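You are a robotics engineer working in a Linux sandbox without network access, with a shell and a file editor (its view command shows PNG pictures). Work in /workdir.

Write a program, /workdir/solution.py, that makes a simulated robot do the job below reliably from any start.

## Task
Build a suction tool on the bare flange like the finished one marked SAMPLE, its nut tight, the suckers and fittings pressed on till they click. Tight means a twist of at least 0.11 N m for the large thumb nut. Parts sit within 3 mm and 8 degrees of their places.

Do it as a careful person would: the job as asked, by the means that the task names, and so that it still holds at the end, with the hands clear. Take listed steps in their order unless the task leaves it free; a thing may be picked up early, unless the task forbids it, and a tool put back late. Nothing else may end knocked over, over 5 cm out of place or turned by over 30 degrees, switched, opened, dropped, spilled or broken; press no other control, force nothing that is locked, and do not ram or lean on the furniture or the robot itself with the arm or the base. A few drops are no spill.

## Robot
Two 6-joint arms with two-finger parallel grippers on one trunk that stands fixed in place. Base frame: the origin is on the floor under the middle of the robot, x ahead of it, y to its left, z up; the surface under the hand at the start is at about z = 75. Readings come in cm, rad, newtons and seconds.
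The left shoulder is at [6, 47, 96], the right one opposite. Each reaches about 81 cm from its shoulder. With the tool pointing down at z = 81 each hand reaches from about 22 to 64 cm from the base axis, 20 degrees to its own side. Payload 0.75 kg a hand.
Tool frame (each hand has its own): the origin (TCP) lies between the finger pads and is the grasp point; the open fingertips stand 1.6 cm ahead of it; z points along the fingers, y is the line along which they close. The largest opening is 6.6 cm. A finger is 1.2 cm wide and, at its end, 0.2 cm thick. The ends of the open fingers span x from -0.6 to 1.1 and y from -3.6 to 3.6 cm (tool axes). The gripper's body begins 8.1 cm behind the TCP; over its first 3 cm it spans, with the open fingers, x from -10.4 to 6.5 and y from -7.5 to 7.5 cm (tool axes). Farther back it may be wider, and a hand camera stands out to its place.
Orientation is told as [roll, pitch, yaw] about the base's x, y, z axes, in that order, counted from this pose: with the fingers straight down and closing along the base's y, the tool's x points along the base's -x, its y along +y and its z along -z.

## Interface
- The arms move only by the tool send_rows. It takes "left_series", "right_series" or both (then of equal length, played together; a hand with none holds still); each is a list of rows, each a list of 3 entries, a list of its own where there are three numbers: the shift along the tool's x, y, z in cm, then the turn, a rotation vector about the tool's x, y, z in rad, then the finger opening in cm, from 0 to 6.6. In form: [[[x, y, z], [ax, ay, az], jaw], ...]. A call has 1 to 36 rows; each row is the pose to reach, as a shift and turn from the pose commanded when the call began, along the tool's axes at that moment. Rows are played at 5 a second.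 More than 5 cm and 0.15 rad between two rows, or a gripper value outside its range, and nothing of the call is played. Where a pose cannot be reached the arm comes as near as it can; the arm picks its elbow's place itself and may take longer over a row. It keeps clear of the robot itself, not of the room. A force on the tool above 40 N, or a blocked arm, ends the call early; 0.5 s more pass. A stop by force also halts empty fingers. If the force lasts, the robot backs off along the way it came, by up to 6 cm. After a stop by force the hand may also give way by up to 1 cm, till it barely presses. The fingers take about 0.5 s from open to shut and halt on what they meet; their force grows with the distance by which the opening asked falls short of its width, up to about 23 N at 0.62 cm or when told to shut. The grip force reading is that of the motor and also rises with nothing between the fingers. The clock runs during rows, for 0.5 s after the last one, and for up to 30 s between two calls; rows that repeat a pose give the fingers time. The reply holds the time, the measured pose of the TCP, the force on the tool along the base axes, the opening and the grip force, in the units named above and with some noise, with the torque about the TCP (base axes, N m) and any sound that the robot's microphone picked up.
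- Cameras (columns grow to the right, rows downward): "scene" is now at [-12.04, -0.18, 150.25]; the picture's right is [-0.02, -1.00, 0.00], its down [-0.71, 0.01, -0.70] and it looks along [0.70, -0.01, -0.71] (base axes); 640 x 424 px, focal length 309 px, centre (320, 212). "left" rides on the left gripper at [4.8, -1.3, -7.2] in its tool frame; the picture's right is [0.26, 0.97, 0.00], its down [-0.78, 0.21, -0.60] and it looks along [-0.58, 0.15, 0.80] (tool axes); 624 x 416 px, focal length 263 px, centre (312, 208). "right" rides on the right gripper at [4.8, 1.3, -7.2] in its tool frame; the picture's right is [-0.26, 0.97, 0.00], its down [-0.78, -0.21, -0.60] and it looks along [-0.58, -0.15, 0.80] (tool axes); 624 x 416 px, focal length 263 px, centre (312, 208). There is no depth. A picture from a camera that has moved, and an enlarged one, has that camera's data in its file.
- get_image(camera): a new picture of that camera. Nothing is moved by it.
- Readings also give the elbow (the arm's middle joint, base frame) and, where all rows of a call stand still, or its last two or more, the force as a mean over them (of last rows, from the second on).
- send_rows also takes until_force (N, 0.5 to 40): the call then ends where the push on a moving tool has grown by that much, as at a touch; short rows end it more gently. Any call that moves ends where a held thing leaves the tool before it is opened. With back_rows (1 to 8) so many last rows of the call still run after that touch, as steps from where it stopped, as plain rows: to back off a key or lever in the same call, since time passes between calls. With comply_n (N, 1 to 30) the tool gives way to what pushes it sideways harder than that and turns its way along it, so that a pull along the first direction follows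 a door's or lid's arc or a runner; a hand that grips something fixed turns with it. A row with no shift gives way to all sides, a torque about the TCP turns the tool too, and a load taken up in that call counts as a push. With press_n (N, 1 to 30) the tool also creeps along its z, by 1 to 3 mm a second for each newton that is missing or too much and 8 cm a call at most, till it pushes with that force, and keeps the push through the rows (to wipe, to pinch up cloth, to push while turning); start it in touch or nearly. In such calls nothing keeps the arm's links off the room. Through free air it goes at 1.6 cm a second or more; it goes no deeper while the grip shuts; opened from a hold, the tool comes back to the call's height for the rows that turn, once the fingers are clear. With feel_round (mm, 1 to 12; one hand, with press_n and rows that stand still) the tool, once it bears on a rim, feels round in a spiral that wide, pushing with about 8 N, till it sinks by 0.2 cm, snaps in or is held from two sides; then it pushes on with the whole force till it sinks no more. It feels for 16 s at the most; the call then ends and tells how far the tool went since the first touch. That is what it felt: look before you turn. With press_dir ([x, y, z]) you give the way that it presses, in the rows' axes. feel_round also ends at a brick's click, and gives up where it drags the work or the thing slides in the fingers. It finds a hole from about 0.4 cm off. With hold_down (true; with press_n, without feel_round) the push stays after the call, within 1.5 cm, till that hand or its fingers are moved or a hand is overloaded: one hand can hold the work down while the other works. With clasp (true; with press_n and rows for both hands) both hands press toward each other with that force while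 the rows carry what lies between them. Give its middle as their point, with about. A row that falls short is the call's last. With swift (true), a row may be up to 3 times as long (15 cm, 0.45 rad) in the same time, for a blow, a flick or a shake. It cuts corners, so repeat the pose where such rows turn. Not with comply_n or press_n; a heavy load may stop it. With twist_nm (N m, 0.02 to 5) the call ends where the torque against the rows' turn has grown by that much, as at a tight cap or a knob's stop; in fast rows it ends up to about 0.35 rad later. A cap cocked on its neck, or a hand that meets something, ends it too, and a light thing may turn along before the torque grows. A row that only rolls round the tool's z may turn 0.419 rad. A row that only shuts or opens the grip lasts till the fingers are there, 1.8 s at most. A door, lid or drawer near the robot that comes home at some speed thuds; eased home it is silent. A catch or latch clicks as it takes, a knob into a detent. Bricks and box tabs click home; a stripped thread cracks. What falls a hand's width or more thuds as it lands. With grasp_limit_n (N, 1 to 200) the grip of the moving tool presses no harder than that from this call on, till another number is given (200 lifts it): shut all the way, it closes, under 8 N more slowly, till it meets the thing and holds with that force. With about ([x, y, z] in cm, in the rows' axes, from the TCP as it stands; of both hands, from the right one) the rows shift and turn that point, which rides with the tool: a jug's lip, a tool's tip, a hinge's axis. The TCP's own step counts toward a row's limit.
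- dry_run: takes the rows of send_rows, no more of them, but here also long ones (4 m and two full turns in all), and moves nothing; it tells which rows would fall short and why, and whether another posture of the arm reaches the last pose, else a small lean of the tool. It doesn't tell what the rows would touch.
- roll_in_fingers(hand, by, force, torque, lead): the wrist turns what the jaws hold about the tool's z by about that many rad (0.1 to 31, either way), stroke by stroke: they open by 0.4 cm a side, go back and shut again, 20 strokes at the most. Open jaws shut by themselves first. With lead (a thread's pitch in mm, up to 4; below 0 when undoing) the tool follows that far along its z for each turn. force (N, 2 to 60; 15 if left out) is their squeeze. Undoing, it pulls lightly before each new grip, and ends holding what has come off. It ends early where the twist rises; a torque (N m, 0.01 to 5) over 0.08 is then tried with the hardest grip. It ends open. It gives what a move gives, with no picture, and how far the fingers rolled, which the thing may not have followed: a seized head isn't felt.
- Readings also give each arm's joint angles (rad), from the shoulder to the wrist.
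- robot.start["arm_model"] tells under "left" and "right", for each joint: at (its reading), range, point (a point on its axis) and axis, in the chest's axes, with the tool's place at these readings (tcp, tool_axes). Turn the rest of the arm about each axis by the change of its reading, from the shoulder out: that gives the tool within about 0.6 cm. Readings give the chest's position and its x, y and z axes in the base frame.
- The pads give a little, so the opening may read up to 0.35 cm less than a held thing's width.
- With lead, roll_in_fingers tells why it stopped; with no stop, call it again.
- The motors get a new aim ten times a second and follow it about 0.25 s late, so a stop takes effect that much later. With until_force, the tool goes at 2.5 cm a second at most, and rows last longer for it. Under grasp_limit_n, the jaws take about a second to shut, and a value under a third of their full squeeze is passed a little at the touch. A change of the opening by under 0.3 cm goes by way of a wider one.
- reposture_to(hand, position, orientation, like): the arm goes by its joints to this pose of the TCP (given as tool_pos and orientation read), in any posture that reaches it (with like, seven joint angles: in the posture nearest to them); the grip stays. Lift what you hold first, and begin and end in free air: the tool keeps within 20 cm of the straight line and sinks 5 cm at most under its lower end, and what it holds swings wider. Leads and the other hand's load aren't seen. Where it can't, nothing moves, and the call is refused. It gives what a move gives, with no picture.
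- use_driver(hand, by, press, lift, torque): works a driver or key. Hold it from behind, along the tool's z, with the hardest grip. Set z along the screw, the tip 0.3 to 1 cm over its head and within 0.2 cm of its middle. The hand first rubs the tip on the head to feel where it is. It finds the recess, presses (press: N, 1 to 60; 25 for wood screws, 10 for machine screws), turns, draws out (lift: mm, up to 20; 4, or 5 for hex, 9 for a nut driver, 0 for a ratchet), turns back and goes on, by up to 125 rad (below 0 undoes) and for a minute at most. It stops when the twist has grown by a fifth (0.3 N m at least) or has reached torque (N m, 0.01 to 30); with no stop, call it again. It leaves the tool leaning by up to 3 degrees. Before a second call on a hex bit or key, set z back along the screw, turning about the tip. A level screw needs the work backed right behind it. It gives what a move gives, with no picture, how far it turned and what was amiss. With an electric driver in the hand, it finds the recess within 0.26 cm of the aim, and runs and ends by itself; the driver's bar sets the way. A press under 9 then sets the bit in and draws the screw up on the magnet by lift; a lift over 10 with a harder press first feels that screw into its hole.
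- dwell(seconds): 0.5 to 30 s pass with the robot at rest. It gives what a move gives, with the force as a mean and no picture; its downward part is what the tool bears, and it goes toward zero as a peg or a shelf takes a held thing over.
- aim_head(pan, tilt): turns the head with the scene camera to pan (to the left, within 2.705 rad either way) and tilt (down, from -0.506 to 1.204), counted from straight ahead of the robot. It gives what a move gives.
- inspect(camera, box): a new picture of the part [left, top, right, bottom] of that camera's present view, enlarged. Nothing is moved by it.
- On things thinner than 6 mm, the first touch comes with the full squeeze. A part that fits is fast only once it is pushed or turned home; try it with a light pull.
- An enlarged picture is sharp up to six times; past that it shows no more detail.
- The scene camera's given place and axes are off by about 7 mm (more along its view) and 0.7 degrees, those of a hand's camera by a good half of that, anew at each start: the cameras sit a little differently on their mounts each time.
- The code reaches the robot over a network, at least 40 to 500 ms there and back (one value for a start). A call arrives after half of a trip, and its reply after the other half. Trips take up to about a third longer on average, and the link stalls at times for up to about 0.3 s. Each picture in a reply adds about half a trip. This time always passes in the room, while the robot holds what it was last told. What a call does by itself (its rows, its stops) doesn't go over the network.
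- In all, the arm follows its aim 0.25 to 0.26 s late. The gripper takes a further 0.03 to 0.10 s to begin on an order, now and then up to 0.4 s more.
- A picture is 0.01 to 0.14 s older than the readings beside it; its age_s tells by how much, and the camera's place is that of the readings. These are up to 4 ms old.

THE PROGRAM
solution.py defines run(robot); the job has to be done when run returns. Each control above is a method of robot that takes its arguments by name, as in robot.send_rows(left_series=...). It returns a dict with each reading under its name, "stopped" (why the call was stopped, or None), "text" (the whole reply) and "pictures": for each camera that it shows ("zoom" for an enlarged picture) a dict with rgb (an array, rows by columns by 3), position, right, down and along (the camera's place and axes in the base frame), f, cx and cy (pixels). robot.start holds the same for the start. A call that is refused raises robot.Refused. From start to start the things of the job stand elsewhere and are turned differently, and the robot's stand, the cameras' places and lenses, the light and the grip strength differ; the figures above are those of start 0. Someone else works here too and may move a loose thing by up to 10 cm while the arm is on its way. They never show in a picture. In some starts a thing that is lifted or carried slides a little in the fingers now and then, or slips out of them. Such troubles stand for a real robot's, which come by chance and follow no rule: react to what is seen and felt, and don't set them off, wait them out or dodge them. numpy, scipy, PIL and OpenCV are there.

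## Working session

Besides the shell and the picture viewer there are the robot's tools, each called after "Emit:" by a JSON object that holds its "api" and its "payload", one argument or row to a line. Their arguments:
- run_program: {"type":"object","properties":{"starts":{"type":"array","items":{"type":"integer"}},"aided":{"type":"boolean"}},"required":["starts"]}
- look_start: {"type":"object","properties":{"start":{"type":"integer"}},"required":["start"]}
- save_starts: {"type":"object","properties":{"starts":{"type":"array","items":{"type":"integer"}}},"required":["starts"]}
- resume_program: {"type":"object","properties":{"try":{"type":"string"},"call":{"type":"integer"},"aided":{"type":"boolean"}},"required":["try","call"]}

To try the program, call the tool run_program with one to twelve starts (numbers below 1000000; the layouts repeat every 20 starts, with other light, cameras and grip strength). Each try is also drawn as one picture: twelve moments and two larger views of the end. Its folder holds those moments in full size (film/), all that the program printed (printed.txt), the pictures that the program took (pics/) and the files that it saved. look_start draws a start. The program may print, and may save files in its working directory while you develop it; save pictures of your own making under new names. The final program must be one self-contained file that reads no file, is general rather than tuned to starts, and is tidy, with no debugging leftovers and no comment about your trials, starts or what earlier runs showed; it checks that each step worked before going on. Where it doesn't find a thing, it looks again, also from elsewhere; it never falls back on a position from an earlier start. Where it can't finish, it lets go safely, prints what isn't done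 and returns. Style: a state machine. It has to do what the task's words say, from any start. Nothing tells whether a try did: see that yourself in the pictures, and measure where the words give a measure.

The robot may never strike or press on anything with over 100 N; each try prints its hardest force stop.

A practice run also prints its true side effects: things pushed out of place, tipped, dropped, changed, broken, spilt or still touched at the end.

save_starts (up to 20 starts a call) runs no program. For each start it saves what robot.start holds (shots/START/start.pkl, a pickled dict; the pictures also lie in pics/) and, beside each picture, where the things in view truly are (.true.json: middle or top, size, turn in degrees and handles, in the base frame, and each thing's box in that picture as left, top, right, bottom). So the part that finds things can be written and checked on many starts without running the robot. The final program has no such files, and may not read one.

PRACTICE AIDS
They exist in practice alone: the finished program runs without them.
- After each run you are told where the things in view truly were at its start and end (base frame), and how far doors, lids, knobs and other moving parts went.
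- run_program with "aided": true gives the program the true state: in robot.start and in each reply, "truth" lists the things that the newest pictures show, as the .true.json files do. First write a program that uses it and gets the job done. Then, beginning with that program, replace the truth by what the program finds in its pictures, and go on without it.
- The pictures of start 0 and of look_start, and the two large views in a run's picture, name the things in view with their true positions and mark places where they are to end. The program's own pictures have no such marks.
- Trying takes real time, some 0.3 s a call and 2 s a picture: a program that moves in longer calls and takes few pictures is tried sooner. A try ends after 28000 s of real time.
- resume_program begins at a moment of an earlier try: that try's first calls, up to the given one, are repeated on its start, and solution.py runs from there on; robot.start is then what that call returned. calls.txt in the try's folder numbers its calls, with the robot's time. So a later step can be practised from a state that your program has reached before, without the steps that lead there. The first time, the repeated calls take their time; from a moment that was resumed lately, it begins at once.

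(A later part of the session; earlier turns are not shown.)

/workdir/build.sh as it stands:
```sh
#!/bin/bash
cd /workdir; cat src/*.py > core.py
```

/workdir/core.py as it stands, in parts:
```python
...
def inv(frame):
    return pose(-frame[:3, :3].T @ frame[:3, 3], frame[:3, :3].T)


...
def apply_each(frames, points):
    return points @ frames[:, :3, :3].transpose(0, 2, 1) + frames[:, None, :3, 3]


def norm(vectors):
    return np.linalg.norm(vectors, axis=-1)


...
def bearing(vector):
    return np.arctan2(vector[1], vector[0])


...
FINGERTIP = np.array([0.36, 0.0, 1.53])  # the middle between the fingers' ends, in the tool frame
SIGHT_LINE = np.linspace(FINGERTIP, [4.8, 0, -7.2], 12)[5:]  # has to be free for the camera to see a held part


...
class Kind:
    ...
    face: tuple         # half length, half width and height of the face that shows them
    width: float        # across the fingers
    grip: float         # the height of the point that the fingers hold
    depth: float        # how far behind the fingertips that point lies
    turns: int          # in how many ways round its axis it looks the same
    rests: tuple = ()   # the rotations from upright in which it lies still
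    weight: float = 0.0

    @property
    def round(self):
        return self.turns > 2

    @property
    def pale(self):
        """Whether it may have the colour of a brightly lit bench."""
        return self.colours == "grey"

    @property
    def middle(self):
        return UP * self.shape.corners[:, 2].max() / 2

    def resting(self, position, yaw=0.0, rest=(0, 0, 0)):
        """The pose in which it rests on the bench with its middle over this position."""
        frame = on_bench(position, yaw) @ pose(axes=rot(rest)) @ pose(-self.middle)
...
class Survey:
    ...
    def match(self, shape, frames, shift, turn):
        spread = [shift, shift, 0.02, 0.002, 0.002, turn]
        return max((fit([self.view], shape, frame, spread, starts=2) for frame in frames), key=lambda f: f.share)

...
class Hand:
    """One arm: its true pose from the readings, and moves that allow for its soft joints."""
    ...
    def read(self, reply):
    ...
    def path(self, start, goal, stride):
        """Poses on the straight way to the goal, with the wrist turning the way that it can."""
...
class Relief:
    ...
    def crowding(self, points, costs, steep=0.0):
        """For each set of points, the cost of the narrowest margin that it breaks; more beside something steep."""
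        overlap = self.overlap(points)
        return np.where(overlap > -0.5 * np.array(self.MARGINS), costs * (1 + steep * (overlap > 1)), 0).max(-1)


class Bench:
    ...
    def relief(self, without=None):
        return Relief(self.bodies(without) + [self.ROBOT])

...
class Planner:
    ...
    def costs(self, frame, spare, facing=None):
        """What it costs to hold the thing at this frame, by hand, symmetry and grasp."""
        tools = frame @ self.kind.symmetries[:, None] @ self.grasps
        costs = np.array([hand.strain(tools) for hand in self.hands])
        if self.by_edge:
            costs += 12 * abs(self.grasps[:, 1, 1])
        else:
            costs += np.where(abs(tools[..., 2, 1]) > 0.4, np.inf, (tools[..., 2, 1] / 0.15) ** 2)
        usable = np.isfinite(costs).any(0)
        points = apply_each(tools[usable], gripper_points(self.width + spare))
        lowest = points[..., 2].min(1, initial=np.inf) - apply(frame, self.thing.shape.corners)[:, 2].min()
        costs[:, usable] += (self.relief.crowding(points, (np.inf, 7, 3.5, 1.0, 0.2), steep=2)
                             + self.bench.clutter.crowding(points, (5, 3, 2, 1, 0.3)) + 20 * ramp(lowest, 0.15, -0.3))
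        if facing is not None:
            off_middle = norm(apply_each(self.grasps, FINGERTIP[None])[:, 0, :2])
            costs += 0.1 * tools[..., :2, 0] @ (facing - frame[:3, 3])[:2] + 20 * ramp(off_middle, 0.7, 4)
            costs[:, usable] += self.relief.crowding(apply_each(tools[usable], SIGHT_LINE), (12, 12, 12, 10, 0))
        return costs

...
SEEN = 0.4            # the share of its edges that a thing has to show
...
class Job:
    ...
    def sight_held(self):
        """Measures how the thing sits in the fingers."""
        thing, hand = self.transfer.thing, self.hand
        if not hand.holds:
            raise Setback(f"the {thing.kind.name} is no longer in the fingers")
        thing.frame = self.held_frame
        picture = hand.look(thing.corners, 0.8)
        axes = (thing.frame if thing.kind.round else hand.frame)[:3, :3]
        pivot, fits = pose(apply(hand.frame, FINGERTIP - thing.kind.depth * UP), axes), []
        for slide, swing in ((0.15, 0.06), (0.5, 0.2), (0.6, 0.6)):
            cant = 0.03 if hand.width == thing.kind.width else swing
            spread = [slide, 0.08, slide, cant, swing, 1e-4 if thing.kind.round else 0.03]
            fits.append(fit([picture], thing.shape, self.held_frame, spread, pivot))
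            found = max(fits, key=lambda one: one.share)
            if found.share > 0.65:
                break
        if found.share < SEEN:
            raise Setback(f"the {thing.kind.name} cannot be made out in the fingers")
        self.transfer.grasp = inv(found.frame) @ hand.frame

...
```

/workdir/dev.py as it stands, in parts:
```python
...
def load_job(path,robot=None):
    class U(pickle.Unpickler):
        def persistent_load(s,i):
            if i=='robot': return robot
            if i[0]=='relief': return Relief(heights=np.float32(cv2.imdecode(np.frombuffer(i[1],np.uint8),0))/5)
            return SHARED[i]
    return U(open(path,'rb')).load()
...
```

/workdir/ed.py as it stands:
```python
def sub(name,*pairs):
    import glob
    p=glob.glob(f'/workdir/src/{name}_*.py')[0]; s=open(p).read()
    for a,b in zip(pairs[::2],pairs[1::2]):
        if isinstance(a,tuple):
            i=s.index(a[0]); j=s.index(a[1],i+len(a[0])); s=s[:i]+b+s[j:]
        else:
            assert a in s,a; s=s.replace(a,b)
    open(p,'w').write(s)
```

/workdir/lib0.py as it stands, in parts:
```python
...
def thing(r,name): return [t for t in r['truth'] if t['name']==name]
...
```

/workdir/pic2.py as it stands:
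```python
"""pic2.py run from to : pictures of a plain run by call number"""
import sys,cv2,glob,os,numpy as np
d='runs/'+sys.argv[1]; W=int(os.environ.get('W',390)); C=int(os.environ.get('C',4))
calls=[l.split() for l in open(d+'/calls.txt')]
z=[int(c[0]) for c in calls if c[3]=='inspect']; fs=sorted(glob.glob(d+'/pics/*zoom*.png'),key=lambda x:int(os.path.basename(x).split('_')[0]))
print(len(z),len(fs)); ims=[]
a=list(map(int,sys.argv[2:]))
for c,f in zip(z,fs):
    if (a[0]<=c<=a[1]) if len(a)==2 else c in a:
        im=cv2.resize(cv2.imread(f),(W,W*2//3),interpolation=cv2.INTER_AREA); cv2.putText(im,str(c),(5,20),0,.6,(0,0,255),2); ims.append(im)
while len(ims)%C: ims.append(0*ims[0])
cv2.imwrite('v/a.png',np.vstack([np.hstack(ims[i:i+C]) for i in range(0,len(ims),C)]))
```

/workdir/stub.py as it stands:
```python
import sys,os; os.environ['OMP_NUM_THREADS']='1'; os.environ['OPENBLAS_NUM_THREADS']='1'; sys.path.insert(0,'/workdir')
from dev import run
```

```bash
cd /workdir && python - <<'E'
from ed import sub
sub('b', """SIGHT_LINE = np.linspace(FINGERTIP, [4.8, 0, -7.2], 12)[5:]  # has to be free for the camera to see a held part
""", "")
sub('f', """            costs[:, usable] += self.relief.crowding(apply_each(tools[usable], SIGHT_LINE), (12, 12, 12, 10, 0))
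""", """            costs[:, usable] += [self.relief.crowding(apply_each(tools[usable], hand.sight_line), (np.inf, 12, 8, 4, 0))
                                 for hand in self.hands]
""")
sub('e', """    @property
    def rolled(self):
""", """    @property
    def sight_line(self):
        \"\"\"Points in the tool frame that have to be free for the camera to see a held part.\"\"\"
        return np.linspace(FINGERTIP, self.mount[:3, 3], 20)[9:]

    @property
    def rolled(self):
""")
sub('g', """            found = max(fits, key=lambda one: one.share)
            if found.share > 0.65:
                break
        if found.share < SEEN:
""", """            found = max(fits, key=merit)
            if found.share > 0.65:
                break
        if merit(found) < SEEN:
""", """        for slide, swing in ((0.15, 0.06), (0.5, 0.2), (0.6, 0.6)):
""", """
        def merit(one):
            return one.share - 0.12 * norm((one.frame @ inv(thing.frame) @ pivot - pivot)[:3, 3])

        for slide, swing in ((0.15, 0.06), (0.5, 0.2), (0.6, 0.6)):
""", '''"""Measures how the thing sits in the fingers."""''', '''"""Measures how the thing sits in the fingers. The farther it seems to have slid, the better it has to match."""''')
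E
./build.sh; awk 'length>127' core.py; export OMP_NUM_THREADS=1 OPENBLAS_NUM_THREADS=1; cat > t58.py <<'E'
import glob,sys,dev,core,numpy as np
from core import *
from builtins import print
n=d=0; line=Hand.sight_line; off=property(lambda h:np.array([[0,0,-100.]]))
def desc(t):
    tool=t.end@t.grasp
    return '%s %s c%.1f l%.0f h%.0f %s'%(t.hand.side[0],t.thing.kind.name[:5],t.cost,np.degrees(np.arccos(-tool[2,2].clip(-1,1))),np.degrees(bearing(-tool[:3,0])),'seat' if t.step else 'down')
for f in sorted(glob.glob('runs/04[357]_*/ck/*_pick.pkl')+glob.glob('runs/04[357]_*/ck/*_seat.pkl')):
    j=dev.load_job(f)
    if not j.transfer.step or j.pending: continue
    p=j.plan_for_held if j.holding else j.plan_step
    Hand.sight_line=off; a=desc(p()); Hand.sight_line=line; b=desc(p()); n+=1
    if a!=b: d+=1; print(f[5:-4],a,'|',b)
print(n,d)
E
timeout 500 python -u t58.py; python - <<'E'
import glob,re,numpy as np
s=[max(float(x.split('/')[0]) for x in m.split()) for f in glob.glob('runs/04*/dev.txt') for m in re.findall(r'held ((?:-?[\d.]+/\d+ )+)\[',open(f).read())]
print(len(s),np.sort(s)[:20])
E
```

```text
045_start91/ck/125_pick r silen c1.1 l7 h140 seat | r silen c1.5 l1 h170 seat
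045_start91/ck/135_seat r silen c1.0 l7 h140 seat | r silen c1.9 l7 h125 seat
045_start91/ck/35_pick r hose  c1.5 l15 h53 seat | r hose  c2.1 l15 h-142 seat
045_start91/ck/44_seat r hose  c2.0 l15 h53 seat | r hose  c2.1 l15 h38 seat
045_start91/ck/70_seat r hose  c1.9 l15 h52 seat | r hose  c2.0 l15 h37 seat
047_start970002/ck/201_seat l silen c7.2 l49 h-135 seat | l silen c9.8 l49 h-91 down
047_start970009/ck/131_pick r silen c13.3 l45 h146 seat | r silen c14.8 l45 h-34 seat
047_start970011/ck/126_pick r silen c12.0 l45 h142 seat | r silen c13.9 l45 h-38 seat
442 8
1962 [0.41 0.47 0.49 0.49 0.52 0.53 0.53 0.54 0.55 0.55 0.56 0.56 0.57 0.57
 0.57 0.57 0.58 0.58 0.58 0.58]
```

```bash
cd /workdir && ./build.sh; cp core.py solution.py; cp core.py sol_048.py; python -c "import solution"; wc -l solution.py
```

```text
2168 solution.py
```

Emit:
{"api": "run_program", "payload": {
  "starts": [213,214,215,216,217,218,219,220,221,222,223,224]
}}

```text
start 213: the program ran to its end; ended at 945 s after 576 calls; force stops 0; side effects: none; picture: runs/048_start213/film.png
truly, at the start (base frame, cm): bare tool flange middle [48.7, -8.2, 78.9], turned -119.0 degrees; red collar middle [37.1, -2.4, 76.2], turned 107.0 degrees; black cross arm middle [46.5, 16.8, 76.6], turned 53.0 degrees; white cross arm middle [32.1, -22.9, 76.1], turned -103.0 degrees; large thumb nut middle [41.8, 5.8, 75.7], turned 29.0 degrees; black hose fitting middle [29.9, -6.6, 76.2], turned -154.0 degrees; blue sucker middle [28.7, 3.8, 76.1], turned -151.0 degrees; blue sucker middle [30.7, -1.4, 76.1], turned -92.0 degrees; blue sucker middle [38.6, -8.0, 76.1], turned 165.0 degrees; blue sucker middle [42.5, -31.7, 76.1], turned 124.0 degrees; small wooden holder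 middle [49.5, -27.0, 75.5], turned -90.0 degrees; short test block middle [60.0, -35.0, 78.7], turned -93.0 degrees; middle test block middle [68.0, -33.5, 79.5], turned -88.0 degrees
truly, at the end (base frame, cm): bare tool flange middle [32.3, 14.1, 78.9], turned -137.0 degrees; red collar middle [32.3, 14.1, 77.8], turned 90.0 degrees; black cross arm middle [32.3, 14.1, 80.6], turned -138.0 degrees; white cross arm middle [32.3, 14.1, 81.1], turned 133.0 degrees; large thumb nut middle [32.3, 14.1, 81.7], turned 0.0 degrees; black hose fitting middle [32.9, 18.8, 77.1], turned -141.0 degrees; brass silencer middle [27.6, 13.8, 77.1], turned 107.0 degrees; blue sucker middle [28.5, 18.2, 82.6], turned -112.0 degrees; blue sucker middle [36.5, 17.8, 82.5], turned -152.0 degrees; blue sucker middle [36.1, 10.0, 82.6], turned 29.0 degrees; blue sucker middle [28.1, 10.4, 82.5], turned 151.0 degrees; small wooden holder middle [49.5, -27.0, 75.5], turned -90.0 degrees; short test block middle [60.0, -35.0, 78.7], turned -93.0 degrees
truly, parts that move: parts scale tare button slides from 0 (shut) to 2 (open) mm: -0 at the start, -0 to -0 on the way, -0 at the end; power switch turns from 0 (shut) to 20 (open) degrees: 20 at the start, 20 to 20 on the way, 20 at the end; down button slides from 0 (shut) to 3 (open) mm: -0 at the start, -0 to -0 on the way, -0 at the end
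The suction tool is built.

start 214: the program ran to its end; ended at 750 s after 546 calls; force stops 0; side effects: none; picture: runs/048_start214/film.png
truly, at the start (base frame, cm): bare tool flange middle [34.8, 15.4, 78.9], turned -102.0 degrees; red collar middle [51.3, 22.7, 76.2], turned 164.0 degrees; black cross arm middle [33.7, 33.6, 76.6], turned -102.0 degrees; white cross arm middle [48.9, 2.6, 76.1], turned -172.0 degrees; large thumb nut middle [33.4, -8.1, 75.7], turned -82.0 degrees; black hose fitting middle [43.8, -4.8, 76.2], turned -15.0 degrees; brass silencer middle [45.5, -16.0, 76.3], turned 124.0 degrees; blue sucker middle [50.9, 31.5, 76.1], turned -9.0 degrees; blue sucker middle [45.8, 14.2, 76.1], turned -74.0 degrees; blue sucker middle [44.2, 8.5, 76.1], turned -155.0 degrees; blue sucker middle [35.1, 4.9, 76.1], turned -157.0 degrees; small wooden holder middle [49.5, -7.0, 75.5], turned -90.0 degrees; short test block middle [60.0, -15.0, 78.7], turned -93.0 degrees; middle test block middle [68.0, -13.5, 79.5], turned -88.0 degrees; power switch middle [69.2, -23.2, 79.8], turned to 20.0 degrees (shut 0.0, open 20.0); down button middle [68.7, -27.7, 79.8], slid to -0.0 (shut 0.0, open 0.3)
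truly, at the end (base frame, cm): bare tool flange middle [32.3, 3.2, 78.9], turned -124.0 degrees; red collar middle [32.2, 3.2, 77.8], turned 86.0 degrees; black cross arm middle [32.3, 3.3, 80.6], turned -124.0 degrees; white cross arm middle [32.3, 3.2, 81.1], turned 147.0 degrees; large thumb nut middle [32.3, 3.2, 81.7], turned 153.0 degrees; black hose fitting middle [31.8, 7.9, 77.1], turned -50.0 degrees; brass silencer middle [27.8, 1.9, 77.1], turned 105.0 degrees; blue sucker middle [27.6, 6.3, 82.5], turned -42.0 degrees; blue sucker middle [37.0, 0.2, 82.6], turned 178.0 degrees; blue sucker middle [35.4, 7.9, 82.5], turned 138.0 degrees; blue sucker middle [29.1, -1.4, 82.5], turned -145.0 degrees; usb stick middle [56.4, -46.7, 75.4], turned -20.0 degrees
truly, parts that move: power switch turns from 0 (shut) to 20 (open) degrees: 20 at the start, 20 to 20 on the way, 20 at the end; down button slides from 0 (shut) to 3 (open) mm: -0 at the start, -0 to -0 on the way, -0 at the end; parts scale tare button slides from 0 (shut) to 2 (open) mm: -0 at the start, -0 to -0 on the way, -0 at the end; speed dial turns from 0 (shut) to 70 (open) degrees: 70 at the start, 70 to 70 on the way, 70 at the end
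PICK: the black cross arm is not where it was seen
The suction tool is built.

start 215: the program ran to its end; ended at 893 s after 606 calls; force stops 0; side effects: none; picture: runs/048_start215/film.png
truly, at the start (base frame, cm): bare tool flange middle [56.5, 3.2, 78.9], turned 159.0 degrees; red collar middle [39.9, 8.7, 76.2], turned -118.0 degrees; black cross arm middle [47.2, 20.5, 76.6], turned -49.0 degrees; white cross arm middle [42.2, -16.7, 76.1], turned 131.0 degrees; large thumb nut middle [49.9, -7.1, 75.7], turned 106.0 degrees; black hose fitting middle [34.1, 1.6, 76.2], turned -69.0 degrees; brass silencer middle [44.9, 0.4, 76.3], turned -32.0 degrees; blue sucker middle [52.9, 34.7, 76.1], turned -171.0 degrees; blue sucker middle [40.5, 1.8, 76.1], turned -150.0 degrees; blue sucker middle [42.8, -5.6, 76.1], turned 131.0 degrees; blue sucker middle [55.0, -23.1, 76.1], turned 173.0 degrees; small wooden holder middle [54.5, -12.0, 75.5], turned -90.0 degrees; short test block middle [65.0, -20.0, 78.7], turned -93.0 degrees
truly, at the end (base frame, cm): bare tool flange middle [36.8, -3.3, 78.9], turned 176.0 degrees; red collar middle [36.8, -3.3, 77.8], turned -137.0 degrees; black cross arm middle [36.8, -3.3, 80.6], turned 176.0 degrees; white cross arm middle [36.9, -3.3, 81.1], turned -93.0 degrees; large thumb nut middle [36.8, -3.3, 81.7], turned 131.0 degrees; black hose fitting middle [40.6, -0.6, 77.1], turned -120.0 degrees; brass silencer middle [33.5, -0.1, 77.1], turned -34.0 degrees; blue sucker middle [31.2, -2.9, 82.5], turned 50.0 degrees; blue sucker middle [37.1, 2.3, 82.5], turned 155.0 degrees; blue sucker middle [36.6, -8.9, 82.5], turned 170.0 degrees; blue sucker middle [42.4, -3.7, 82.5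], turned -99.0 degrees; usb stick middle [61.4, -51.7, 75.4], turned -20.0 degrees
truly, parts that move: parts scale tare button slides from 0 (shut) to 2 (open) mm: -0 at the start, -0 to -0 on the way, -0 at the end; power switch turns from 0 (shut) to 20 (open) degrees: 20 at the start, 20 to 20 on the way, 20 at the end; emergency stop slides from 0 (shut) to 7 (open) mm: 0 at the start, 0 to 0 on the way, 0 at the end
The suction tool is built.

start 216: the program ran to its end; ended at 1305 s after 793 calls; force stops 0; side effects: none; picture: runs/048_start216/film.png
truly, at the start (base frame, cm): bare tool flange middle [50.8, 0.7, 78.9], turned 177.0 degrees; red collar middle [46.2, 8.9, 76.2], turned 5.0 degrees; black cross arm middle [37.6, 11.8, 76.6], turned 117.0 degrees; white cross arm middle [39.0, -14.0, 76.1], turned -90.0 degrees; large thumb nut middle [34.2, -8.3, 75.7], turned 47.0 degrees; black hose fitting middle [50.8, -8.9, 76.2], turned 2.0 degrees; brass silencer middle [43.0, -7.7, 76.3], turned 157.0 degrees; blue sucker middle [62.4, -3.0, 76.1], turned 59.0 degrees; blue sucker middle [52.9, 12.4, 76.1], turned 138.0 degrees; blue sucker middle [37.6, -0.5, 76.1], turned -70.0 degrees; blue sucker middle [48.1, -13.9, 76.1], turned -103.0 degrees; small wooden holder middle [54.5, -17.0, 75.5], turned -90.0 degrees; short test block middle [65.0, -25.0, 78.7], turned -93.0 degrees; middle test block middle [73.0, -23.5, 79.5], turned -88.0 degrees
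truly, at the end (base frame, cm): bare tool flange middle [35.4, 2.3, 78.9], turned 139.0 degrees; red collar middle [35.4, 2.3, 77.8], turned -53.0 degrees; black cross arm middle [35.4, 2.3, 80.6], turned 140.0 degrees; white cross arm middle [35.4, 2.3, 81.1], turned -133.0 degrees; large thumb nut middle [35.4, 2.3, 81.7], turned -10.0 degrees; black hose fitting middle [40.1, 2.2, 77.1], turned -81.0 degrees; brass silencer middle [34.6, 6.9, 77.1], turned 103.0 degrees; blue sucker middle [39.7, -1.3, 82.5], turned 18.0 degrees; blue sucker middle [39.2, 6.4, 82.5], turned 45.0 degrees; blue sucker middle [31.1, 5.9, 82.5], turned -62.0 degrees; blue sucker middle [31.6, -1.8, 82.6], turned -111.0 degrees; usb stick middle [61.4, -56.7, 75.4], turned -20.0 degrees
truly, parts that move: parts scale tare button slides from 0 (shut) to 2 (open) mm: -0 at the start, -0 to -0 on the way, -0 at the end; power switch turns from 0 (shut) to 20 (open) degrees: 20 at the start, 20 to 20 on the way, 20 at the end; down button slides from 0 (shut) to 3 (open) mm: -0 at the start, -0 to -0 on the way, -0 at the end
PICK: the white cross arm is not where it was seen
The suction tool is built.

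start 217: the program ran to its end; ended at 936 s after 545 calls; force stops 0; side effects: none; picture: runs/048_start217/film.png
truly, at the start (base frame, cm): bare tool flange middle [41.7, 0.3, 78.9], turned 27.0 degrees; red collar middle [46.2, 11.0, 76.2], turned 74.0 degrees; black cross arm middle [36.4, 24.1, 76.6], turned 62.0 degrees; white cross arm middle [34.0, -10.2, 76.1], turned -11.0 degrees; large thumb nut middle [27.4, 6.3, 75.7], turned 41.0 degrees; black hose fitting middle [24.5, -4.1, 76.2], turned 25.0 degrees; brass silencer middle [29.4, -28.1, 76.3], turned -50.0 degrees; blue sucker middle [47.4, 19.7, 76.1], turned 158.0 degrees; blue sucker middle [38.7, 14.3, 76.1], turned -1.0 degrees; blue sucker middle [24.4, -17.3, 76.1], turned -10.0 degrees; blue sucker middle [36.4, -20.4, 76.1], turned 179.0 degrees; small wooden holder middle [44.5, -17.0, 75.5], turned -90.0 degrees; short test block middle [55.0, -25.0, 78.7], turned -93.0 degrees; middle test block middle [63.0, -23.5, 79.5], turned -88.0 degrees
truly, at the end (base frame, cm): bare tool flange middle [34.2, 1.8, 78.9], turned 13.0 degrees; red collar middle [34.2, 1.8, 77.8], turned 56.0 degrees; black cross arm middle [34.2, 1.8, 80.6], turned 13.0 degrees; white cross arm middle [34.2, 1.8, 81.1], turned 105.0 degrees; large thumb nut middle [34.2, 1.8, 81.7], turned -2.0 degrees; black hose fitting middle [31.4, -1.9, 77.1], turned -82.0 degrees; brass silencer middle [38.4, -0.2, 77.1], turned 67.0 degrees; blue sucker middle [32.7, 7.3, 82.5], turned 96.0 degrees; blue sucker middle [39.6, 3.1, 82.5], turned -108.0 degrees; blue sucker middle [28.7, 0.5, 82.5], turned -174.0 degrees; blue sucker middle [35.6, -3.6, 82.5], turned -136.0 degrees; usb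 stick middle [51.4, -56.7, 75.4], turned -20.0 degrees; short test block middle [55.0, -25.0, 78.7], turned -93.0 degrees; small wooden holder middle [44.5, -17.0, 75.5], turned -90.0 degrees; down button middle [63.7, -37.7, 79.8], slid to -0.0 (shut 0.0, open 0.3); speed dial middle [64.2, -45.3, 80.4], turned to 70.0 degrees (shut 0.0, open 70.0)
truly, parts that move: down button slides from 0 (shut) to 3 (open) mm: -0 at the start, -0 to -0 on the way, -0 at the end; speed dial turns from 0 (shut) to 70 (open) degrees: 70 at the start, 70 to 70 on the way, 70 at the end; parts scale tare button slides from 0 (shut) to 2 (open) mm: -0 at the start, -0 to -0 on the way, -0 at the end; power switch turns from 0 (shut) to 20 (open) degrees: 20 at the start, 20 to 20 on the way, 20 at the end
The suction tool is built.

start 218: the program ran to its end; ended at 841 s after 534 calls; force stops 0; side effects: none; picture: runs/048_start218/film.png
truly, at the start (base frame, cm): bare tool flange middle [45.9, -4.6, 78.9], turned 165.0 degrees; red collar middle [30.5, -2.2, 76.2], turned 147.0 degrees; black cross arm middle [33.8, 7.5, 76.6], turned 10.0 degrees; white cross arm middle [33.6, -32.9, 76.1], turned 163.0 degrees; large thumb nut middle [45.9, -13.9, 75.7], turned -160.0 degrees; black hose fitting middle [24.0, -14.4, 76.2], turned 34.0 degrees; brass silencer middle [30.6, -9.3, 76.3], turned -123.0 degrees; blue sucker middle [47.8, 11.9, 76.1], turned -71.0 degrees; blue sucker middle [44.6, 5.3, 76.1], turned 5.0 degrees; blue sucker middle [25.1, -8.9, 76.1], turned -134.0 degrees; blue sucker middle [33.8, -14.8, 76.1], turned -167.0 degrees; small wooden holder middle [44.5, -27.0, 75.5], turned -90.0 degrees; short test block middle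 [55.0, -35.0, 78.7], turned -93.0 degrees; middle test block middle [63.0, -33.5, 79.5], turned -88.0 degrees; power switch middle [64.2, -43.2, 79.8], turned to 20.0 degrees (shut 0.0, open 20.0); tall test block middle [71.0, -35.0, 80.5], turned -82.0 degrees
truly, at the end (base frame, cm): bare tool flange middle [32.0, -2.6, 78.9], turned 142.0 degrees; red collar middle [32.0, -2.6, 77.8], turned 82.0 degrees; black cross arm middle [32.0, -2.6, 80.6], turned -38.0 degrees; white cross arm middle [32.0, -2.6, 81.1], turned -129.0 degrees; large thumb nut middle [32.0, -2.6, 81.7], turned -46.0 degrees; black hose fitting middle [36.7, -2.5, 77.1], turned 27.0 degrees; blue sucker middle [27.6, 0.8, 82.5], turned -62.0 degrees; blue sucker middle [35.5, 1.8, 82.5], turned -81.0 degrees; blue sucker middle [36.5, -6.1, 82.5], turned -22.0 degrees; blue sucker middle [28.5, -7.0, 82.5], turned -154.0 degrees; small wooden holder middle [44.5, -27.0, 75.5], turned -90.0 degrees; short test block middle [55.0, -35.0, 78.7], turned -93.0 degrees; middle test block middle [63.0, -33.5, 79.5], turned -88.0 degrees; power switch middle [64.2, -43.2, 79.8], turned to 20.0 degrees (shut 0.0, open 20.0); down button middle [63.7, -47.7, 79.8], slid to -0.0 (shut 0.0, open 0.3); probe button middle [64.1, -51.0, 79.8], slid to -0.0 (shut 0.0, open 0.3)
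truly, parts that move: power switch turns from 0 (shut) to 20 (open) degrees: 20 at the start, 20 to 20 on the way, 20 at the end; down button slides from 0 (shut) to 3 (open) mm: -0 at the start, -0 to -0 on the way, -0 at the end; parts scale tare button slides from 0 (shut) to 2 (open) mm: -0 at the start, -0 to -0 on the way, -0 at the end; probe button slides from 0 (shut) to 3 (open) mm: -0 at the start, -0 to -0 on the way, -0 at the end
PICK: the red collar is not where it was seen
The suction tool is built.

start 219: the program ran to its end; ended at 994 s after 565 calls; force stops 0; side effects: none; picture: runs/048_start219/film.png
truly, at the start (base frame, cm): bare tool flange middle [42.4, 9.9, 78.9], turned -92.0 degrees; red collar middle [33.2, 18.3, 76.2], turned -165.0 degrees; black cross arm middle [30.0, 34.2, 76.6], turned 83.0 degrees; white cross arm middle [25.7, -12.0, 76.1], turned -75.0 degrees; large thumb nut middle [38.3, -12.3, 75.7], turned 74.0 degrees; black hose fitting middle [32.7, -7.0, 76.2], turned -3.0 degrees; brass silencer middle [24.0, 15.1, 76.3], turned -116.0 degrees; blue sucker middle [45.9, 22.7, 76.1], turned 27.0 degrees; blue sucker middle [26.5, 10.6, 76.1], turned 102.0 degrees; blue sucker middle [31.1, 1.6, 76.1], turned 38.0 degrees; blue sucker middle [32.6, 23.1, 76.1], turned -94.0 degrees; small wooden holder middle [44.5, -7.0, 75.5], turned -90.0 degrees; short test block middle [55.0, -15.0, 78.7], turned -93.0 degrees; middle test block middle [63.0, -13.5, 79.5], turned -88.0 degrees
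truly, at the end (base frame, cm): bare tool flange middle [32.5, 2.2, 78.9], turned -96.0 degrees; red collar middle [32.5, 2.2, 77.8], turned -172.0 degrees; black cross arm middle [32.5, 2.2, 80.6], turned 84.0 degrees; white cross arm middle [32.5, 2.2, 81.1], turned 174.0 degrees; large thumb nut middle [32.5, 2.2, 81.7], turned 66.0 degrees; black hose fitting middle [29.9, 6.1, 77.1], turned -145.0 degrees; brass silencer middle [29.2, -1.1, 77.1], turned 74.0 degrees; blue sucker middle [27.0, 2.7, 82.5], turned 18.0 degrees; blue sucker middle [38.1, 1.6, 82.5], turned -10.0 degrees; blue sucker middle [31.9, -3.4, 82.5], turned 60.0 degrees; blue sucker middle [33.1, 7.7, 82.5], turned -132.0 degrees; usb stick middle [51.4, -46.7, 75.4], turned -20.0 degrees; speed dial middle [64.2, -35.3, 80.4], turned to 70.0 degrees (shut 0.0, open 70.0); probe button middle [64.1, -31.0, 79.8], slid to -0.0 (shut 0.0, open 0.3); down button middle [63.8, -27.7, 79.8], slid to -0.0 (shut 0.0, open 0.3)
truly, parts that move: speed dial turns from 0 (shut) to 70 (open) degrees: 70 at the start, 70 to 70 on the way, 70 at the end; probe button slides from 0 (shut) to 3 (open) mm: -0 at the start, -0 to -0 on the way, -0 at the end; down button slides from 0 (shut) to 3 (open) mm: -0 at the start, -0 to -0 on the way, -0 at the end; parts scale tare button slides from 0 (shut) to 2 (open) mm: -0 at the start, -0 to -0 on the way, -0 at the end; power switch turns from 0 (shut) to 20 (open) degrees: 20 at the start, 20 to 20 on the way, 20 at the end
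The suction tool is built.

start 220: the program ran to its end; ended at 815 s after 575 calls; force stops 0; side effects: none; picture: runs/048_start220/film.png
truly, at the start (base frame, cm): bare tool flange middle [45.8, 4.5, 78.9], turned -97.0 degrees; red collar middle [42.7, -5.0, 76.2], turned 96.0 degrees; black cross arm middle [41.2, 20.7, 76.6], turned 124.0 degrees; white cross arm middle [35.3, 2.0, 76.1], turned -82.0 degrees; large thumb nut middle [51.5, -4.6, 75.7], turned -123.0 degrees; black hose fitting middle [44.4, -22.9, 76.2], turned 72.0 degrees; brass silencer middle [45.0, -9.1, 76.3], turned -160.0 degrees; blue sucker middle [28.8, 0.8, 76.1], turned -83.0 degrees; blue sucker middle [51.2, 14.6, 76.1], turned 141.0 degrees; blue sucker middle [31.6, -9.2, 76.1], turned 78.0 degrees; blue sucker middle [30.5, -20.5, 76.1], turned -99.0 degrees; small wooden holder middle [49.5, -17.0, 75.5], turned -90.0 degrees; short test block middle [60.0, -25.0, 78.7], turned -93.0 degrees; middle test block middle [68.0, -23.5, 79.5], turned -88.0 degrees
truly, at the end (base frame, cm): bare tool flange middle [33.8, 3.0, 78.9], turned -115.0 degrees; red collar middle [33.8, 2.9, 77.8], turned 118.0 degrees; black cross arm middle [33.8, 3.0, 80.6], turned 66.0 degrees; white cross arm middle [33.8, 3.0, 81.1], turned -26.0 degrees; large thumb nut middle [33.8, 3.0, 81.7], turned -132.0 degrees; black hose fitting middle [32.6, 7.5, 77.1], turned -44.0 degrees; brass silencer middle [29.5, 1.0, 77.1], turned 132.0 degrees; blue sucker middle [28.8, 5.4, 82.5], turned -96.0 degrees; blue sucker middle [36.0, 8.1, 82.5], turned 57.0 degrees; blue sucker middle [38.8, 0.6, 82.5], turned 117.0 degrees; blue sucker middle [31.5, -2.2,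 82.5], turned -79.0 degrees; usb stick middle [56.4, -56.7, 75.4], turned -20.0 degrees; short test block middle [60.0, -25.0, 78.7], turned -93.0 degrees; small wooden holder middle [49.5, -17.0, 75.5], turned -90.0 degrees
truly, parts that move: parts scale tare button slides from 0 (shut) to 2 (open) mm: -0 at the start, -0 to -0 on the way, -0 at the end; emergency stop slides from 0 (shut) to 7 (open) mm: 0 at the start, 0 to 0 on the way, 0 at the end
The suction tool is built.

start 221: the program ran to its end; ended at 851 s after 540 calls; force stops 0; side effects: none; picture: runs/048_start221/film.png
truly, at the start (base frame, cm): bare tool flange middle [38.6, -0.3, 78.9], turned 17.0 degrees; red collar middle [37.0, 12.3, 76.2], turned -177.0 degrees; black cross arm middle [44.1, 14.6, 76.6], turned 101.0 degrees; white cross arm middle [23.9, 1.8, 76.1], turned -110.0 degrees; large thumb nut middle [29.4, -21.3, 75.7], turned 166.0 degrees; black hose fitting middle [38.3, -28.0, 76.2], turned -63.0 degrees; brass silencer middle [26.2, -27.1, 76.3], turned -22.0 degrees; blue sucker middle [33.5, 18.5, 76.1], turned 143.0 degrees; blue sucker middle [32.0, 11.1, 76.1], turned -174.0 degrees; blue sucker middle [24.8, -13.6, 76.1], turned -31.0 degrees; blue sucker middle [32.5, -16.4, 76.1], turned 20.0 degrees; short test block middle [50.0, -25.0, 78.7], turned -93.0 degrees; small wooden holder middle [39.5, -17.0, 75.5], turned -90.0 degrees; middle test block middle [58.0, -23.5, 79.5], turned -88.0 degrees; power switch middle [59.2, -33.2, 79.8], turned to 20.0 degrees (shut 0.0, open 20.0); down button middle [58.7, -37.7, 79.8], slid to -0.0 (shut 0.0, open 0.3)
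truly, at the end (base frame, cm): bare tool flange middle [33.7, 1.8, 78.9], turned -21.0 degrees; red collar middle [33.7, 1.8, 77.8], turned 101.0 degrees; black cross arm middle [33.7, 1.8, 80.6], turned 159.0 degrees; white cross arm middle [33.7, 1.8, 81.1], turned -112.0 degrees; large thumb nut middle [33.7, 1.8, 81.7], turned 68.0 degrees; black hose fitting middle [29.2, 0.4, 77.1], turned -69.0 degrees; brass silencer middle [35.9, -2.3, 77.1], turned 31.0 degrees; blue sucker middle [28.4, 3.8, 82.5], turned 153.0 degrees; blue sucker middle [35.7, 7.1, 82.5], turned 151.0 degrees; blue sucker middle [38.9, -0.1, 82.5], turned 142.0 degrees; blue sucker middle [31.6, -3.4, 82.5], turned 44.0 degrees; usb stick middle [46.4, -56.7, 75.4], turned -20.0 degrees; short test block middle [50.0, -25.0, 78.7], turned -93.0 degrees; speed dial middle [59.2, -45.3, 80.4], turned to 70.0 degrees (shut 0.0, open 70.0); down button middle [58.7, -37.7, 79.8], slid to -0.0 (shut 0.0, open 0.3); probe button middle [59.1, -41.0, 79.8], slid to -0.0 (shut 0.0, open 0.3)
truly, parts that move: power switch turns from 0 (shut) to 20 (open) degrees: 20 at the start, 20 to 20 on the way, 20 at the end; down button slides from 0 (shut) to 3 (open) mm: -0 at the start, -0 to -0 on the way, -0 at the end; speed dial turns from 0 (shut) to 70 (open) degrees: 70 at the start, 70 to 70 on the way, 70 at the end; probe button slides from 0 (shut) to 3 (open) mm: -0 at the start, -0 to -0 on the way, -0 at the end; parts scale tare button slides from 0 (shut) to 2 (open) mm: -0 at the start, -0 to -0 on the way, -0 at the end
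The suction tool is built.

start 222: the program ran to its end; ended at 871 s after 548 calls; force stops 0; side effects: none; picture: runs/048_start222/film.png
truly, at the start (base frame, cm): bare tool flange middle [43.0, 8.6, 78.9], turned -88.0 degrees; red collar middle [29.9, 10.0, 76.2], turned -12.0 degrees; black cross arm middle [36.7, 26.5, 76.6], turned 178.0 degrees; white cross arm middle [34.4, -2.4, 76.1], turned -82.0 degrees; large thumb nut middle [28.5, -6.6, 75.7], turned 151.0 degrees; black hose fitting middle [44.5, -1.3, 76.2], turned 12.0 degrees; brass silencer middle [34.5, 11.7, 76.3], turned -170.0 degrees; blue sucker middle [24.7, 15.2, 76.1], turned -80.0 degrees; blue sucker middle [32.5, 16.1, 76.1], turned 3.0 degrees; blue sucker middle [37.1, -15.2, 76.1], turned -98.0 degrees; blue sucker middle [32.7, -23.5, 76.1], turned 67.0 degrees; small wooden holder middle [44.5, -12.0, 75.5], turned -90.0 degrees; short test block middle [55.0, -20.0, 78.7], turned -93.0 degrees; middle test block middle [63.0, -18.5, 79.5], turned -88.0 degrees; power switch middle [64.2, -28.2, 79.8], turned to 20.0 degrees (shut 0.0, open 20.0); tall test block middle [71.0, -20.0, 80.5], turned -82.0 degrees
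truly, at the end (base frame, cm): bare tool flange middle [35.2, 3.1, 78.9], turned -113.0 degrees; red collar middle [35.2, 3.1, 77.8], turned -34.0 degrees; black cross arm middle [35.2, 3.1, 80.6], turned -114.0 degrees; white cross arm middle [35.2, 3.1, 81.1], turned -23.0 degrees; large thumb nut middle [35.2, 3.1, 81.7], turned 113.0 degrees; black hose fitting middle [33.8, 7.6, 77.1], turned -72.0 degrees; brass silencer middle [31.0, 0.9, 77.1], turned -133.0 degrees; blue sucker middle [37.5, 8.2, 82.5], turned -166.0 degrees; blue sucker middle [30.1, 5.3, 82.5], turned 13.0 degrees; blue sucker middle [32.9, -2.0, 82.5], turned -91.0 degrees; blue sucker middle [40.4, 1.0, 82.5], turned -151.0 degrees; usb stick middle [51.4, -51.7, 75.4], turned -20.0 degrees; speed dial middle [64.2, -40.3, 80.4], turned to 70.0 degrees (shut 0.0, open 70.0); short test block middle [55.0, -20.0, 78.7], turned -93.0 degrees; probe button middle [64.1, -36.0, 79.8], slid to -0.0 (shut 0.0, open 0.3); small wooden holder middle [44.5, -12.0, 75.5], turned -90.0 degrees
truly, parts that move: power switch turns from 0 (shut) to 20 (open) degrees: 20 at the start, 20 to 20 on the way, 20 at the end; speed dial turns from 0 (shut) to 70 (open) degrees: 70 at the start, 70 to 70 on the way, 70 at the end; probe button slides from 0 (shut) to 3 (open) mm: -0 at the start, -0 to -0 on the way, -0 at the end; down button slides from 0 (shut) to 3 (open) mm: -0 at the start, -0 to -0 on the way, -0 at the end; parts scale tare button slides from 0 (shut) to 2 (open) mm: -0 at the start, -0 to -0 on the way, -0 at the end; emergency stop slides from 0 (shut) to 7 (open) mm: 0 at the start, 0 to 0 on the way, 0 at the end
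The suction tool is built.

start 223: the program ran to its end; ended at 854 s after 604 calls; force stops 0; side effects: none; picture: runs/048_start223/film.png
truly, at the start (base frame, cm): bare tool flange middle [45.9, -9.7, 78.9], turned 109.0 degrees; red collar middle [27.9, -5.0, 76.2], turned 95.0 degrees; black cross arm middle [43.4, 20.6, 76.6], turned -77.0 degrees; white cross arm middle [29.6, -13.6, 76.1], turned 3.0 degrees; large thumb nut middle [37.2, 1.3, 75.7], turned -102.0 degrees; black hose fitting middle [31.6, -18.3, 76.2], turned 100.0 degrees; brass silencer middle [34.1, -37.3, 76.3], turned -145.0 degrees; blue sucker middle [36.8, 17.7, 76.1], turned 138.0 degrees; blue sucker middle [36.1, 11.6, 76.1], turned -90.0 degrees; blue sucker middle [45.7, 8.0, 76.1], turned 99.0 degrees; blue sucker middle [31.5, -27.6, 76.1], turned -175.0 degrees; small wooden holder middle [44.5, -22.0, 75.5], turned -90.0 degrees; short test block middle [55.0, -30.0, 78.7], turned -93.0 degrees; middle test block middle [63.0, -28.5, 79.5], turned -88.0 degrees
truly, at the end (base frame, cm): bare tool flange middle [34.2, 1.6, 78.9], turned 98.0 degrees; red collar middle [34.2, 1.6, 77.8], turned 100.0 degrees; black cross arm middle [34.2, 1.6, 80.6], turned -84.0 degrees; white cross arm middle [34.2, 1.6, 81.1], turned -173.0 degrees; large thumb nut middle [34.2, 1.6, 81.7], turned -112.0 degrees; black hose fitting middle [37.6, -1.6, 77.1], turned -101.0 degrees; brass silencer middle [36.7, 5.5, 77.1], turned 87.0 degrees; blue sucker middle [39.7, 2.3, 82.5], turned 30.0 degrees; blue sucker middle [28.6, 0.8, 82.5], turned 3.0 degrees; blue sucker middle [33.6, 7.1, 82.5], turned 134.0 degrees; blue sucker middle [34.7, -4.0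, 82.5], turned -137.0 degrees; short test block middle [55.0, -30.0, 78.7], turned -93.0 degrees; small wooden holder middle [44.5, -22.0, 75.5], turned -90.0 degrees; usb stick middle [51.4, -61.7, 75.4], turned -20.0 degrees; down button middle [63.7, -42.7, 79.8], slid to -0.0 (shut 0.0, open 0.3); probe button middle [64.1, -46.0, 79.8], slid to -0.0 (shut 0.0, open 0.3)
truly, parts that move: down button slides from 0 (shut) to 3 (open) mm: -0 at the start, -0 to -0 on the way, -0 at the end; probe button slides from 0 (shut) to 3 (open) mm: -0 at the start, -0 to -0 on the way, -0 at the end; parts scale tare button slides from 0 (shut) to 2 (open) mm: -0 at the start, -0 to -0 on the way, -0 at the end; speed dial turns from 0 (shut) to 70 (open) degrees: 70 at the start, 70 to 70 on the way, 70 at the end; power switch turns from 0 (shut) to 20 (open) degrees: 20 at the start, 20 to 20 on the way, 20 at the end
PICK: the hose fitting is not where it was seen
The suction tool is built.

start 224: the program ran to its end; ended at 2511 s after 1738 calls; force stops 0; side effects: none; picture: runs/048_start224/film.png
truly, at the start (base frame, cm): bare tool flange middle [41.3, 5.1, 78.9], turned 36.0 degrees; red collar middle [33.9, 17.7, 76.2], turned -5.0 degrees; black cross arm middle [29.4, 33.1, 76.6], turned 138.0 degrees; white cross arm middle [25.8, -15.2, 76.1], turned -97.0 degrees; large thumb nut middle [22.9, 0.6, 75.7], turned 164.0 degrees; black hose fitting middle [23.0, 20.9, 76.2], turned -40.0 degrees; brass silencer middle [22.4, -5.7, 76.3], turned 114.0 degrees; blue sucker middle [45.4, 18.5, 76.1], turned 166.0 degrees; blue sucker middle [27.7, 21.7, 76.1], turned 84.0 degrees; blue sucker middle [21.8, 6.2, 76.1],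 turned 24.0 degrees; blue sucker middle [33.2, -5.3, 76.1], turned 161.0 degrees; lid middle [78.0, 37.0, 96.0], turned -90.0 degrees; small wooden holder middle [39.5, -7.0, 75.5], turned -90.0 degrees; plastic cup middle [73.0, 28.0, 80.0], turned -90.0 degrees; water bottle middle [78.0, 37.0, 85.6], turned -90.0 degrees; short test block middle [50.0, -15.0, 78.7], turned -93.0 degrees
truly, at the end (base frame, cm): bare tool flange middle [29.2, 11.8, 78.9], turned 99.0 degrees; red collar middle [29.2, 11.8, 77.8], turned 66.0 degrees; black cross arm middle [29.2, 11.8, 80.6], turned -81.0 degrees; white cross arm middle [29.2, 11.8, 81.1], turned 9.0 degrees; large thumb nut middle [29.2, 11.8, 81.7], turned 9.0 degrees; black hose fitting middle [32.8, 8.7, 77.1], turned 105.0 degrees; brass silencer middle [31.6, 15.8, 77.1], turned 5.0 degrees; blue sucker middle [28.4, 17.3, 82.5], turned 76.0 degrees; blue sucker middle [23.7, 10.9, 82.5], turned 153.0 degrees; blue sucker middle [34.7, 12.7, 82.5], turned -93.0 degrees; blue sucker middle [30.1, 6.3, 82.5], turned -178.0 degrees; usb stick middle [46.4, -46.7, 75.4], turned -20.0 degrees; speed dial middle [59.2, -35.3, 80.4], turned to 70.0 degrees (shut 0.0, open 70.0); probe button middle [59.1, -31.0, 79.8], slid to -0.0 (shut 0.0, open 0.3); down button middle [58.7, -27.7, 79.8], slid to -0.0 (shut 0.0, open 0.3); cycle button middle [62.0, -30.7, 79.8], slid to -0.0 (shut 0.0, open 0.3)
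truly, parts that move: power switch turns from 0 (shut) to 20 (open) degrees: 20 at the start, 20 to 20 on the way, 20 at the end; speed dial turns from 0 (shut) to 70 (open) degrees: 70 at the start, 70 to 70 on the way, 70 at the end; probe button slides from 0 (shut) to 3 (open) mm: -0 at the start, -0 to -0 on the way, -0 at the end; down button slides from 0 (shut) to 3 (open) mm: -0 at the start, -0 to -0 on the way, -0 at the end; cycle button slides from 0 (shut) to 3 (open) mm: -0 at the start, -0 to -0 on the way, -0 at the end; parts scale tare button slides from 0 (shut) to 2 (open) mm: -0 at the start, -0 to -0 on the way, -0 at the end; up button slides from 0 (shut) to 3 (open) mm: -0 at the start, -0 to -0 on the way, -0 at the end
PUT_DOWN: stopped in row 8 (left hand): the held thing left the tool; the commanded pose is now the measured one
TIGHTEN: the nut does not get tight
TIGHTEN: the nut does not get tight
The suction tool is built.
```

```bash
cd /workdir && grep -n aim_head runs/048_start224/calls.txt; python - <<'E'
import cv2,glob,os,numpy as np
def zooms(d):
    calls=[l.split() for l in open(d+'/calls.txt')]
    z=[int(c[0]) for c in calls if c[3]=='inspect']
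    return list(zip(z,sorted(glob.glob(d+'/pics/*zoom*.png'),key=lambda x:int(os.path.basename(x).split('_')[0]))))
Z=zooms('runs/048_start224'); print([c for c,f in Z if 380<c<900])
sel=[min(Z,key=lambda x:abs(x[0]-c)) for c in (420,480,560,640,720,800,880,1000,1100,1200,1300,1450,1600)]+[Z[-1],zooms('runs/048_start218')[-1]]
ims=[]
for c,f in sel:
    im=cv2.resize(cv2.imread(f),(310,206),interpolation=cv2.INTER_AREA); cv2.putText(im,f[14:17]+':%d'%c,(5,20),0,.6,(0,0,255),2); ims.append(im)
cv2.imwrite('v/n224.png',np.vstack([np.hstack(ims[i:i+5]) for i in range(0,15,5)]))
E
cat resume.py; sed -n '/nut/p' dev.py
```

```text
3:3 9.1 s aim_head
53:53 127.2 s aim_head
777:777 1204.0 s aim_head
1420:1420 2035.8 s aim_head
[414, 415, 452, 453, 486, 487, 519, 520, 552, 553, 585, 586, 614, 615, 649, 650, 677, 678, 711, 712, 739, 740, 779, 780, 781, 782, 783, 784, 786, 805, 806, 841, 842, 876, 877]
from dev import *
import dev,glob
def go(robot,now):
    run,call=open('/workdir/resume.txt').read().split()[:2]
    ck=sorted(glob.glob(f'/workdir/runs/{run}/ck/{call}_*.pkl'),key=os.path.getmtime)[0]; ck=os.path.basename(ck)[:-4]
    j=resumed(robot,now,run,ck)
    if j.transfer and not hasattr(j.transfer,'width'):
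        j.transfer.width=j.transfer.thing.kind.width
        for h in j.hands: h.width=j.transfer.width
    j.run(State[ck.split('_',1)[1].upper()])
NAMES={'flange':'flange','hose fitting':'hose','silencer':'silencer','red collar':'collar','black cross arm':'black cross','white cross arm':'white cross','thumb nut':'nut','sucker':'sucker'}
  hook(cls,'nut_height',after=lambda r,j,*a:log('  nut',N[0],shares(),r,tr('thumb nut'),tr('flange')))
hook(Job,'nip_nut',after=lambda r,j,*a:(log('    nip',N[0],r,'Fz',j.hand.push,'w',j.hand.opening,*TW),TW.clear()))
hook(Job,'run_nut_down',after=lambda r,j,*a:(log('    stroke',N[0],r,'Fz',j.hand.push,'w',j.hand.opening,*TW),TW.clear()))
```

View /workdir/v/n224.png

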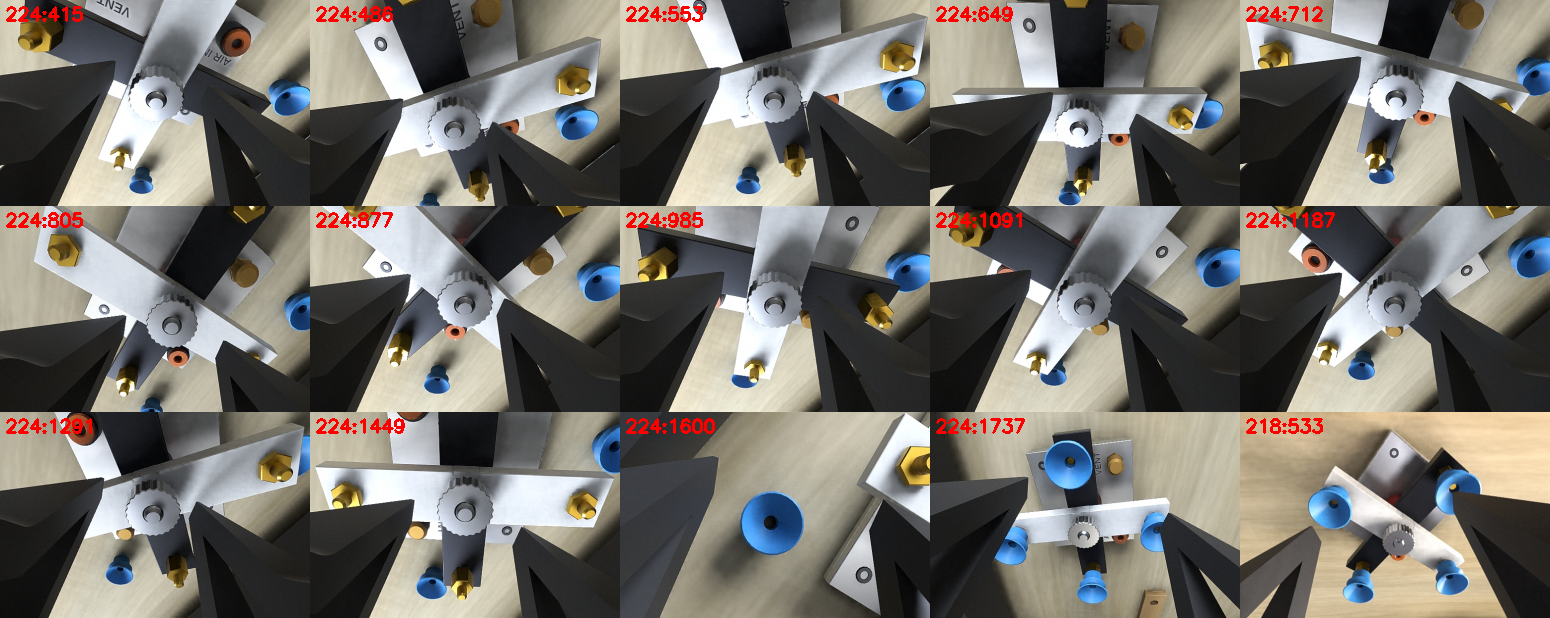

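```bash
cd /workdir && W=400 C=2 python pic2.py 048_start218 527 532; cp stub.py solution.py
```

```text
186 186
```

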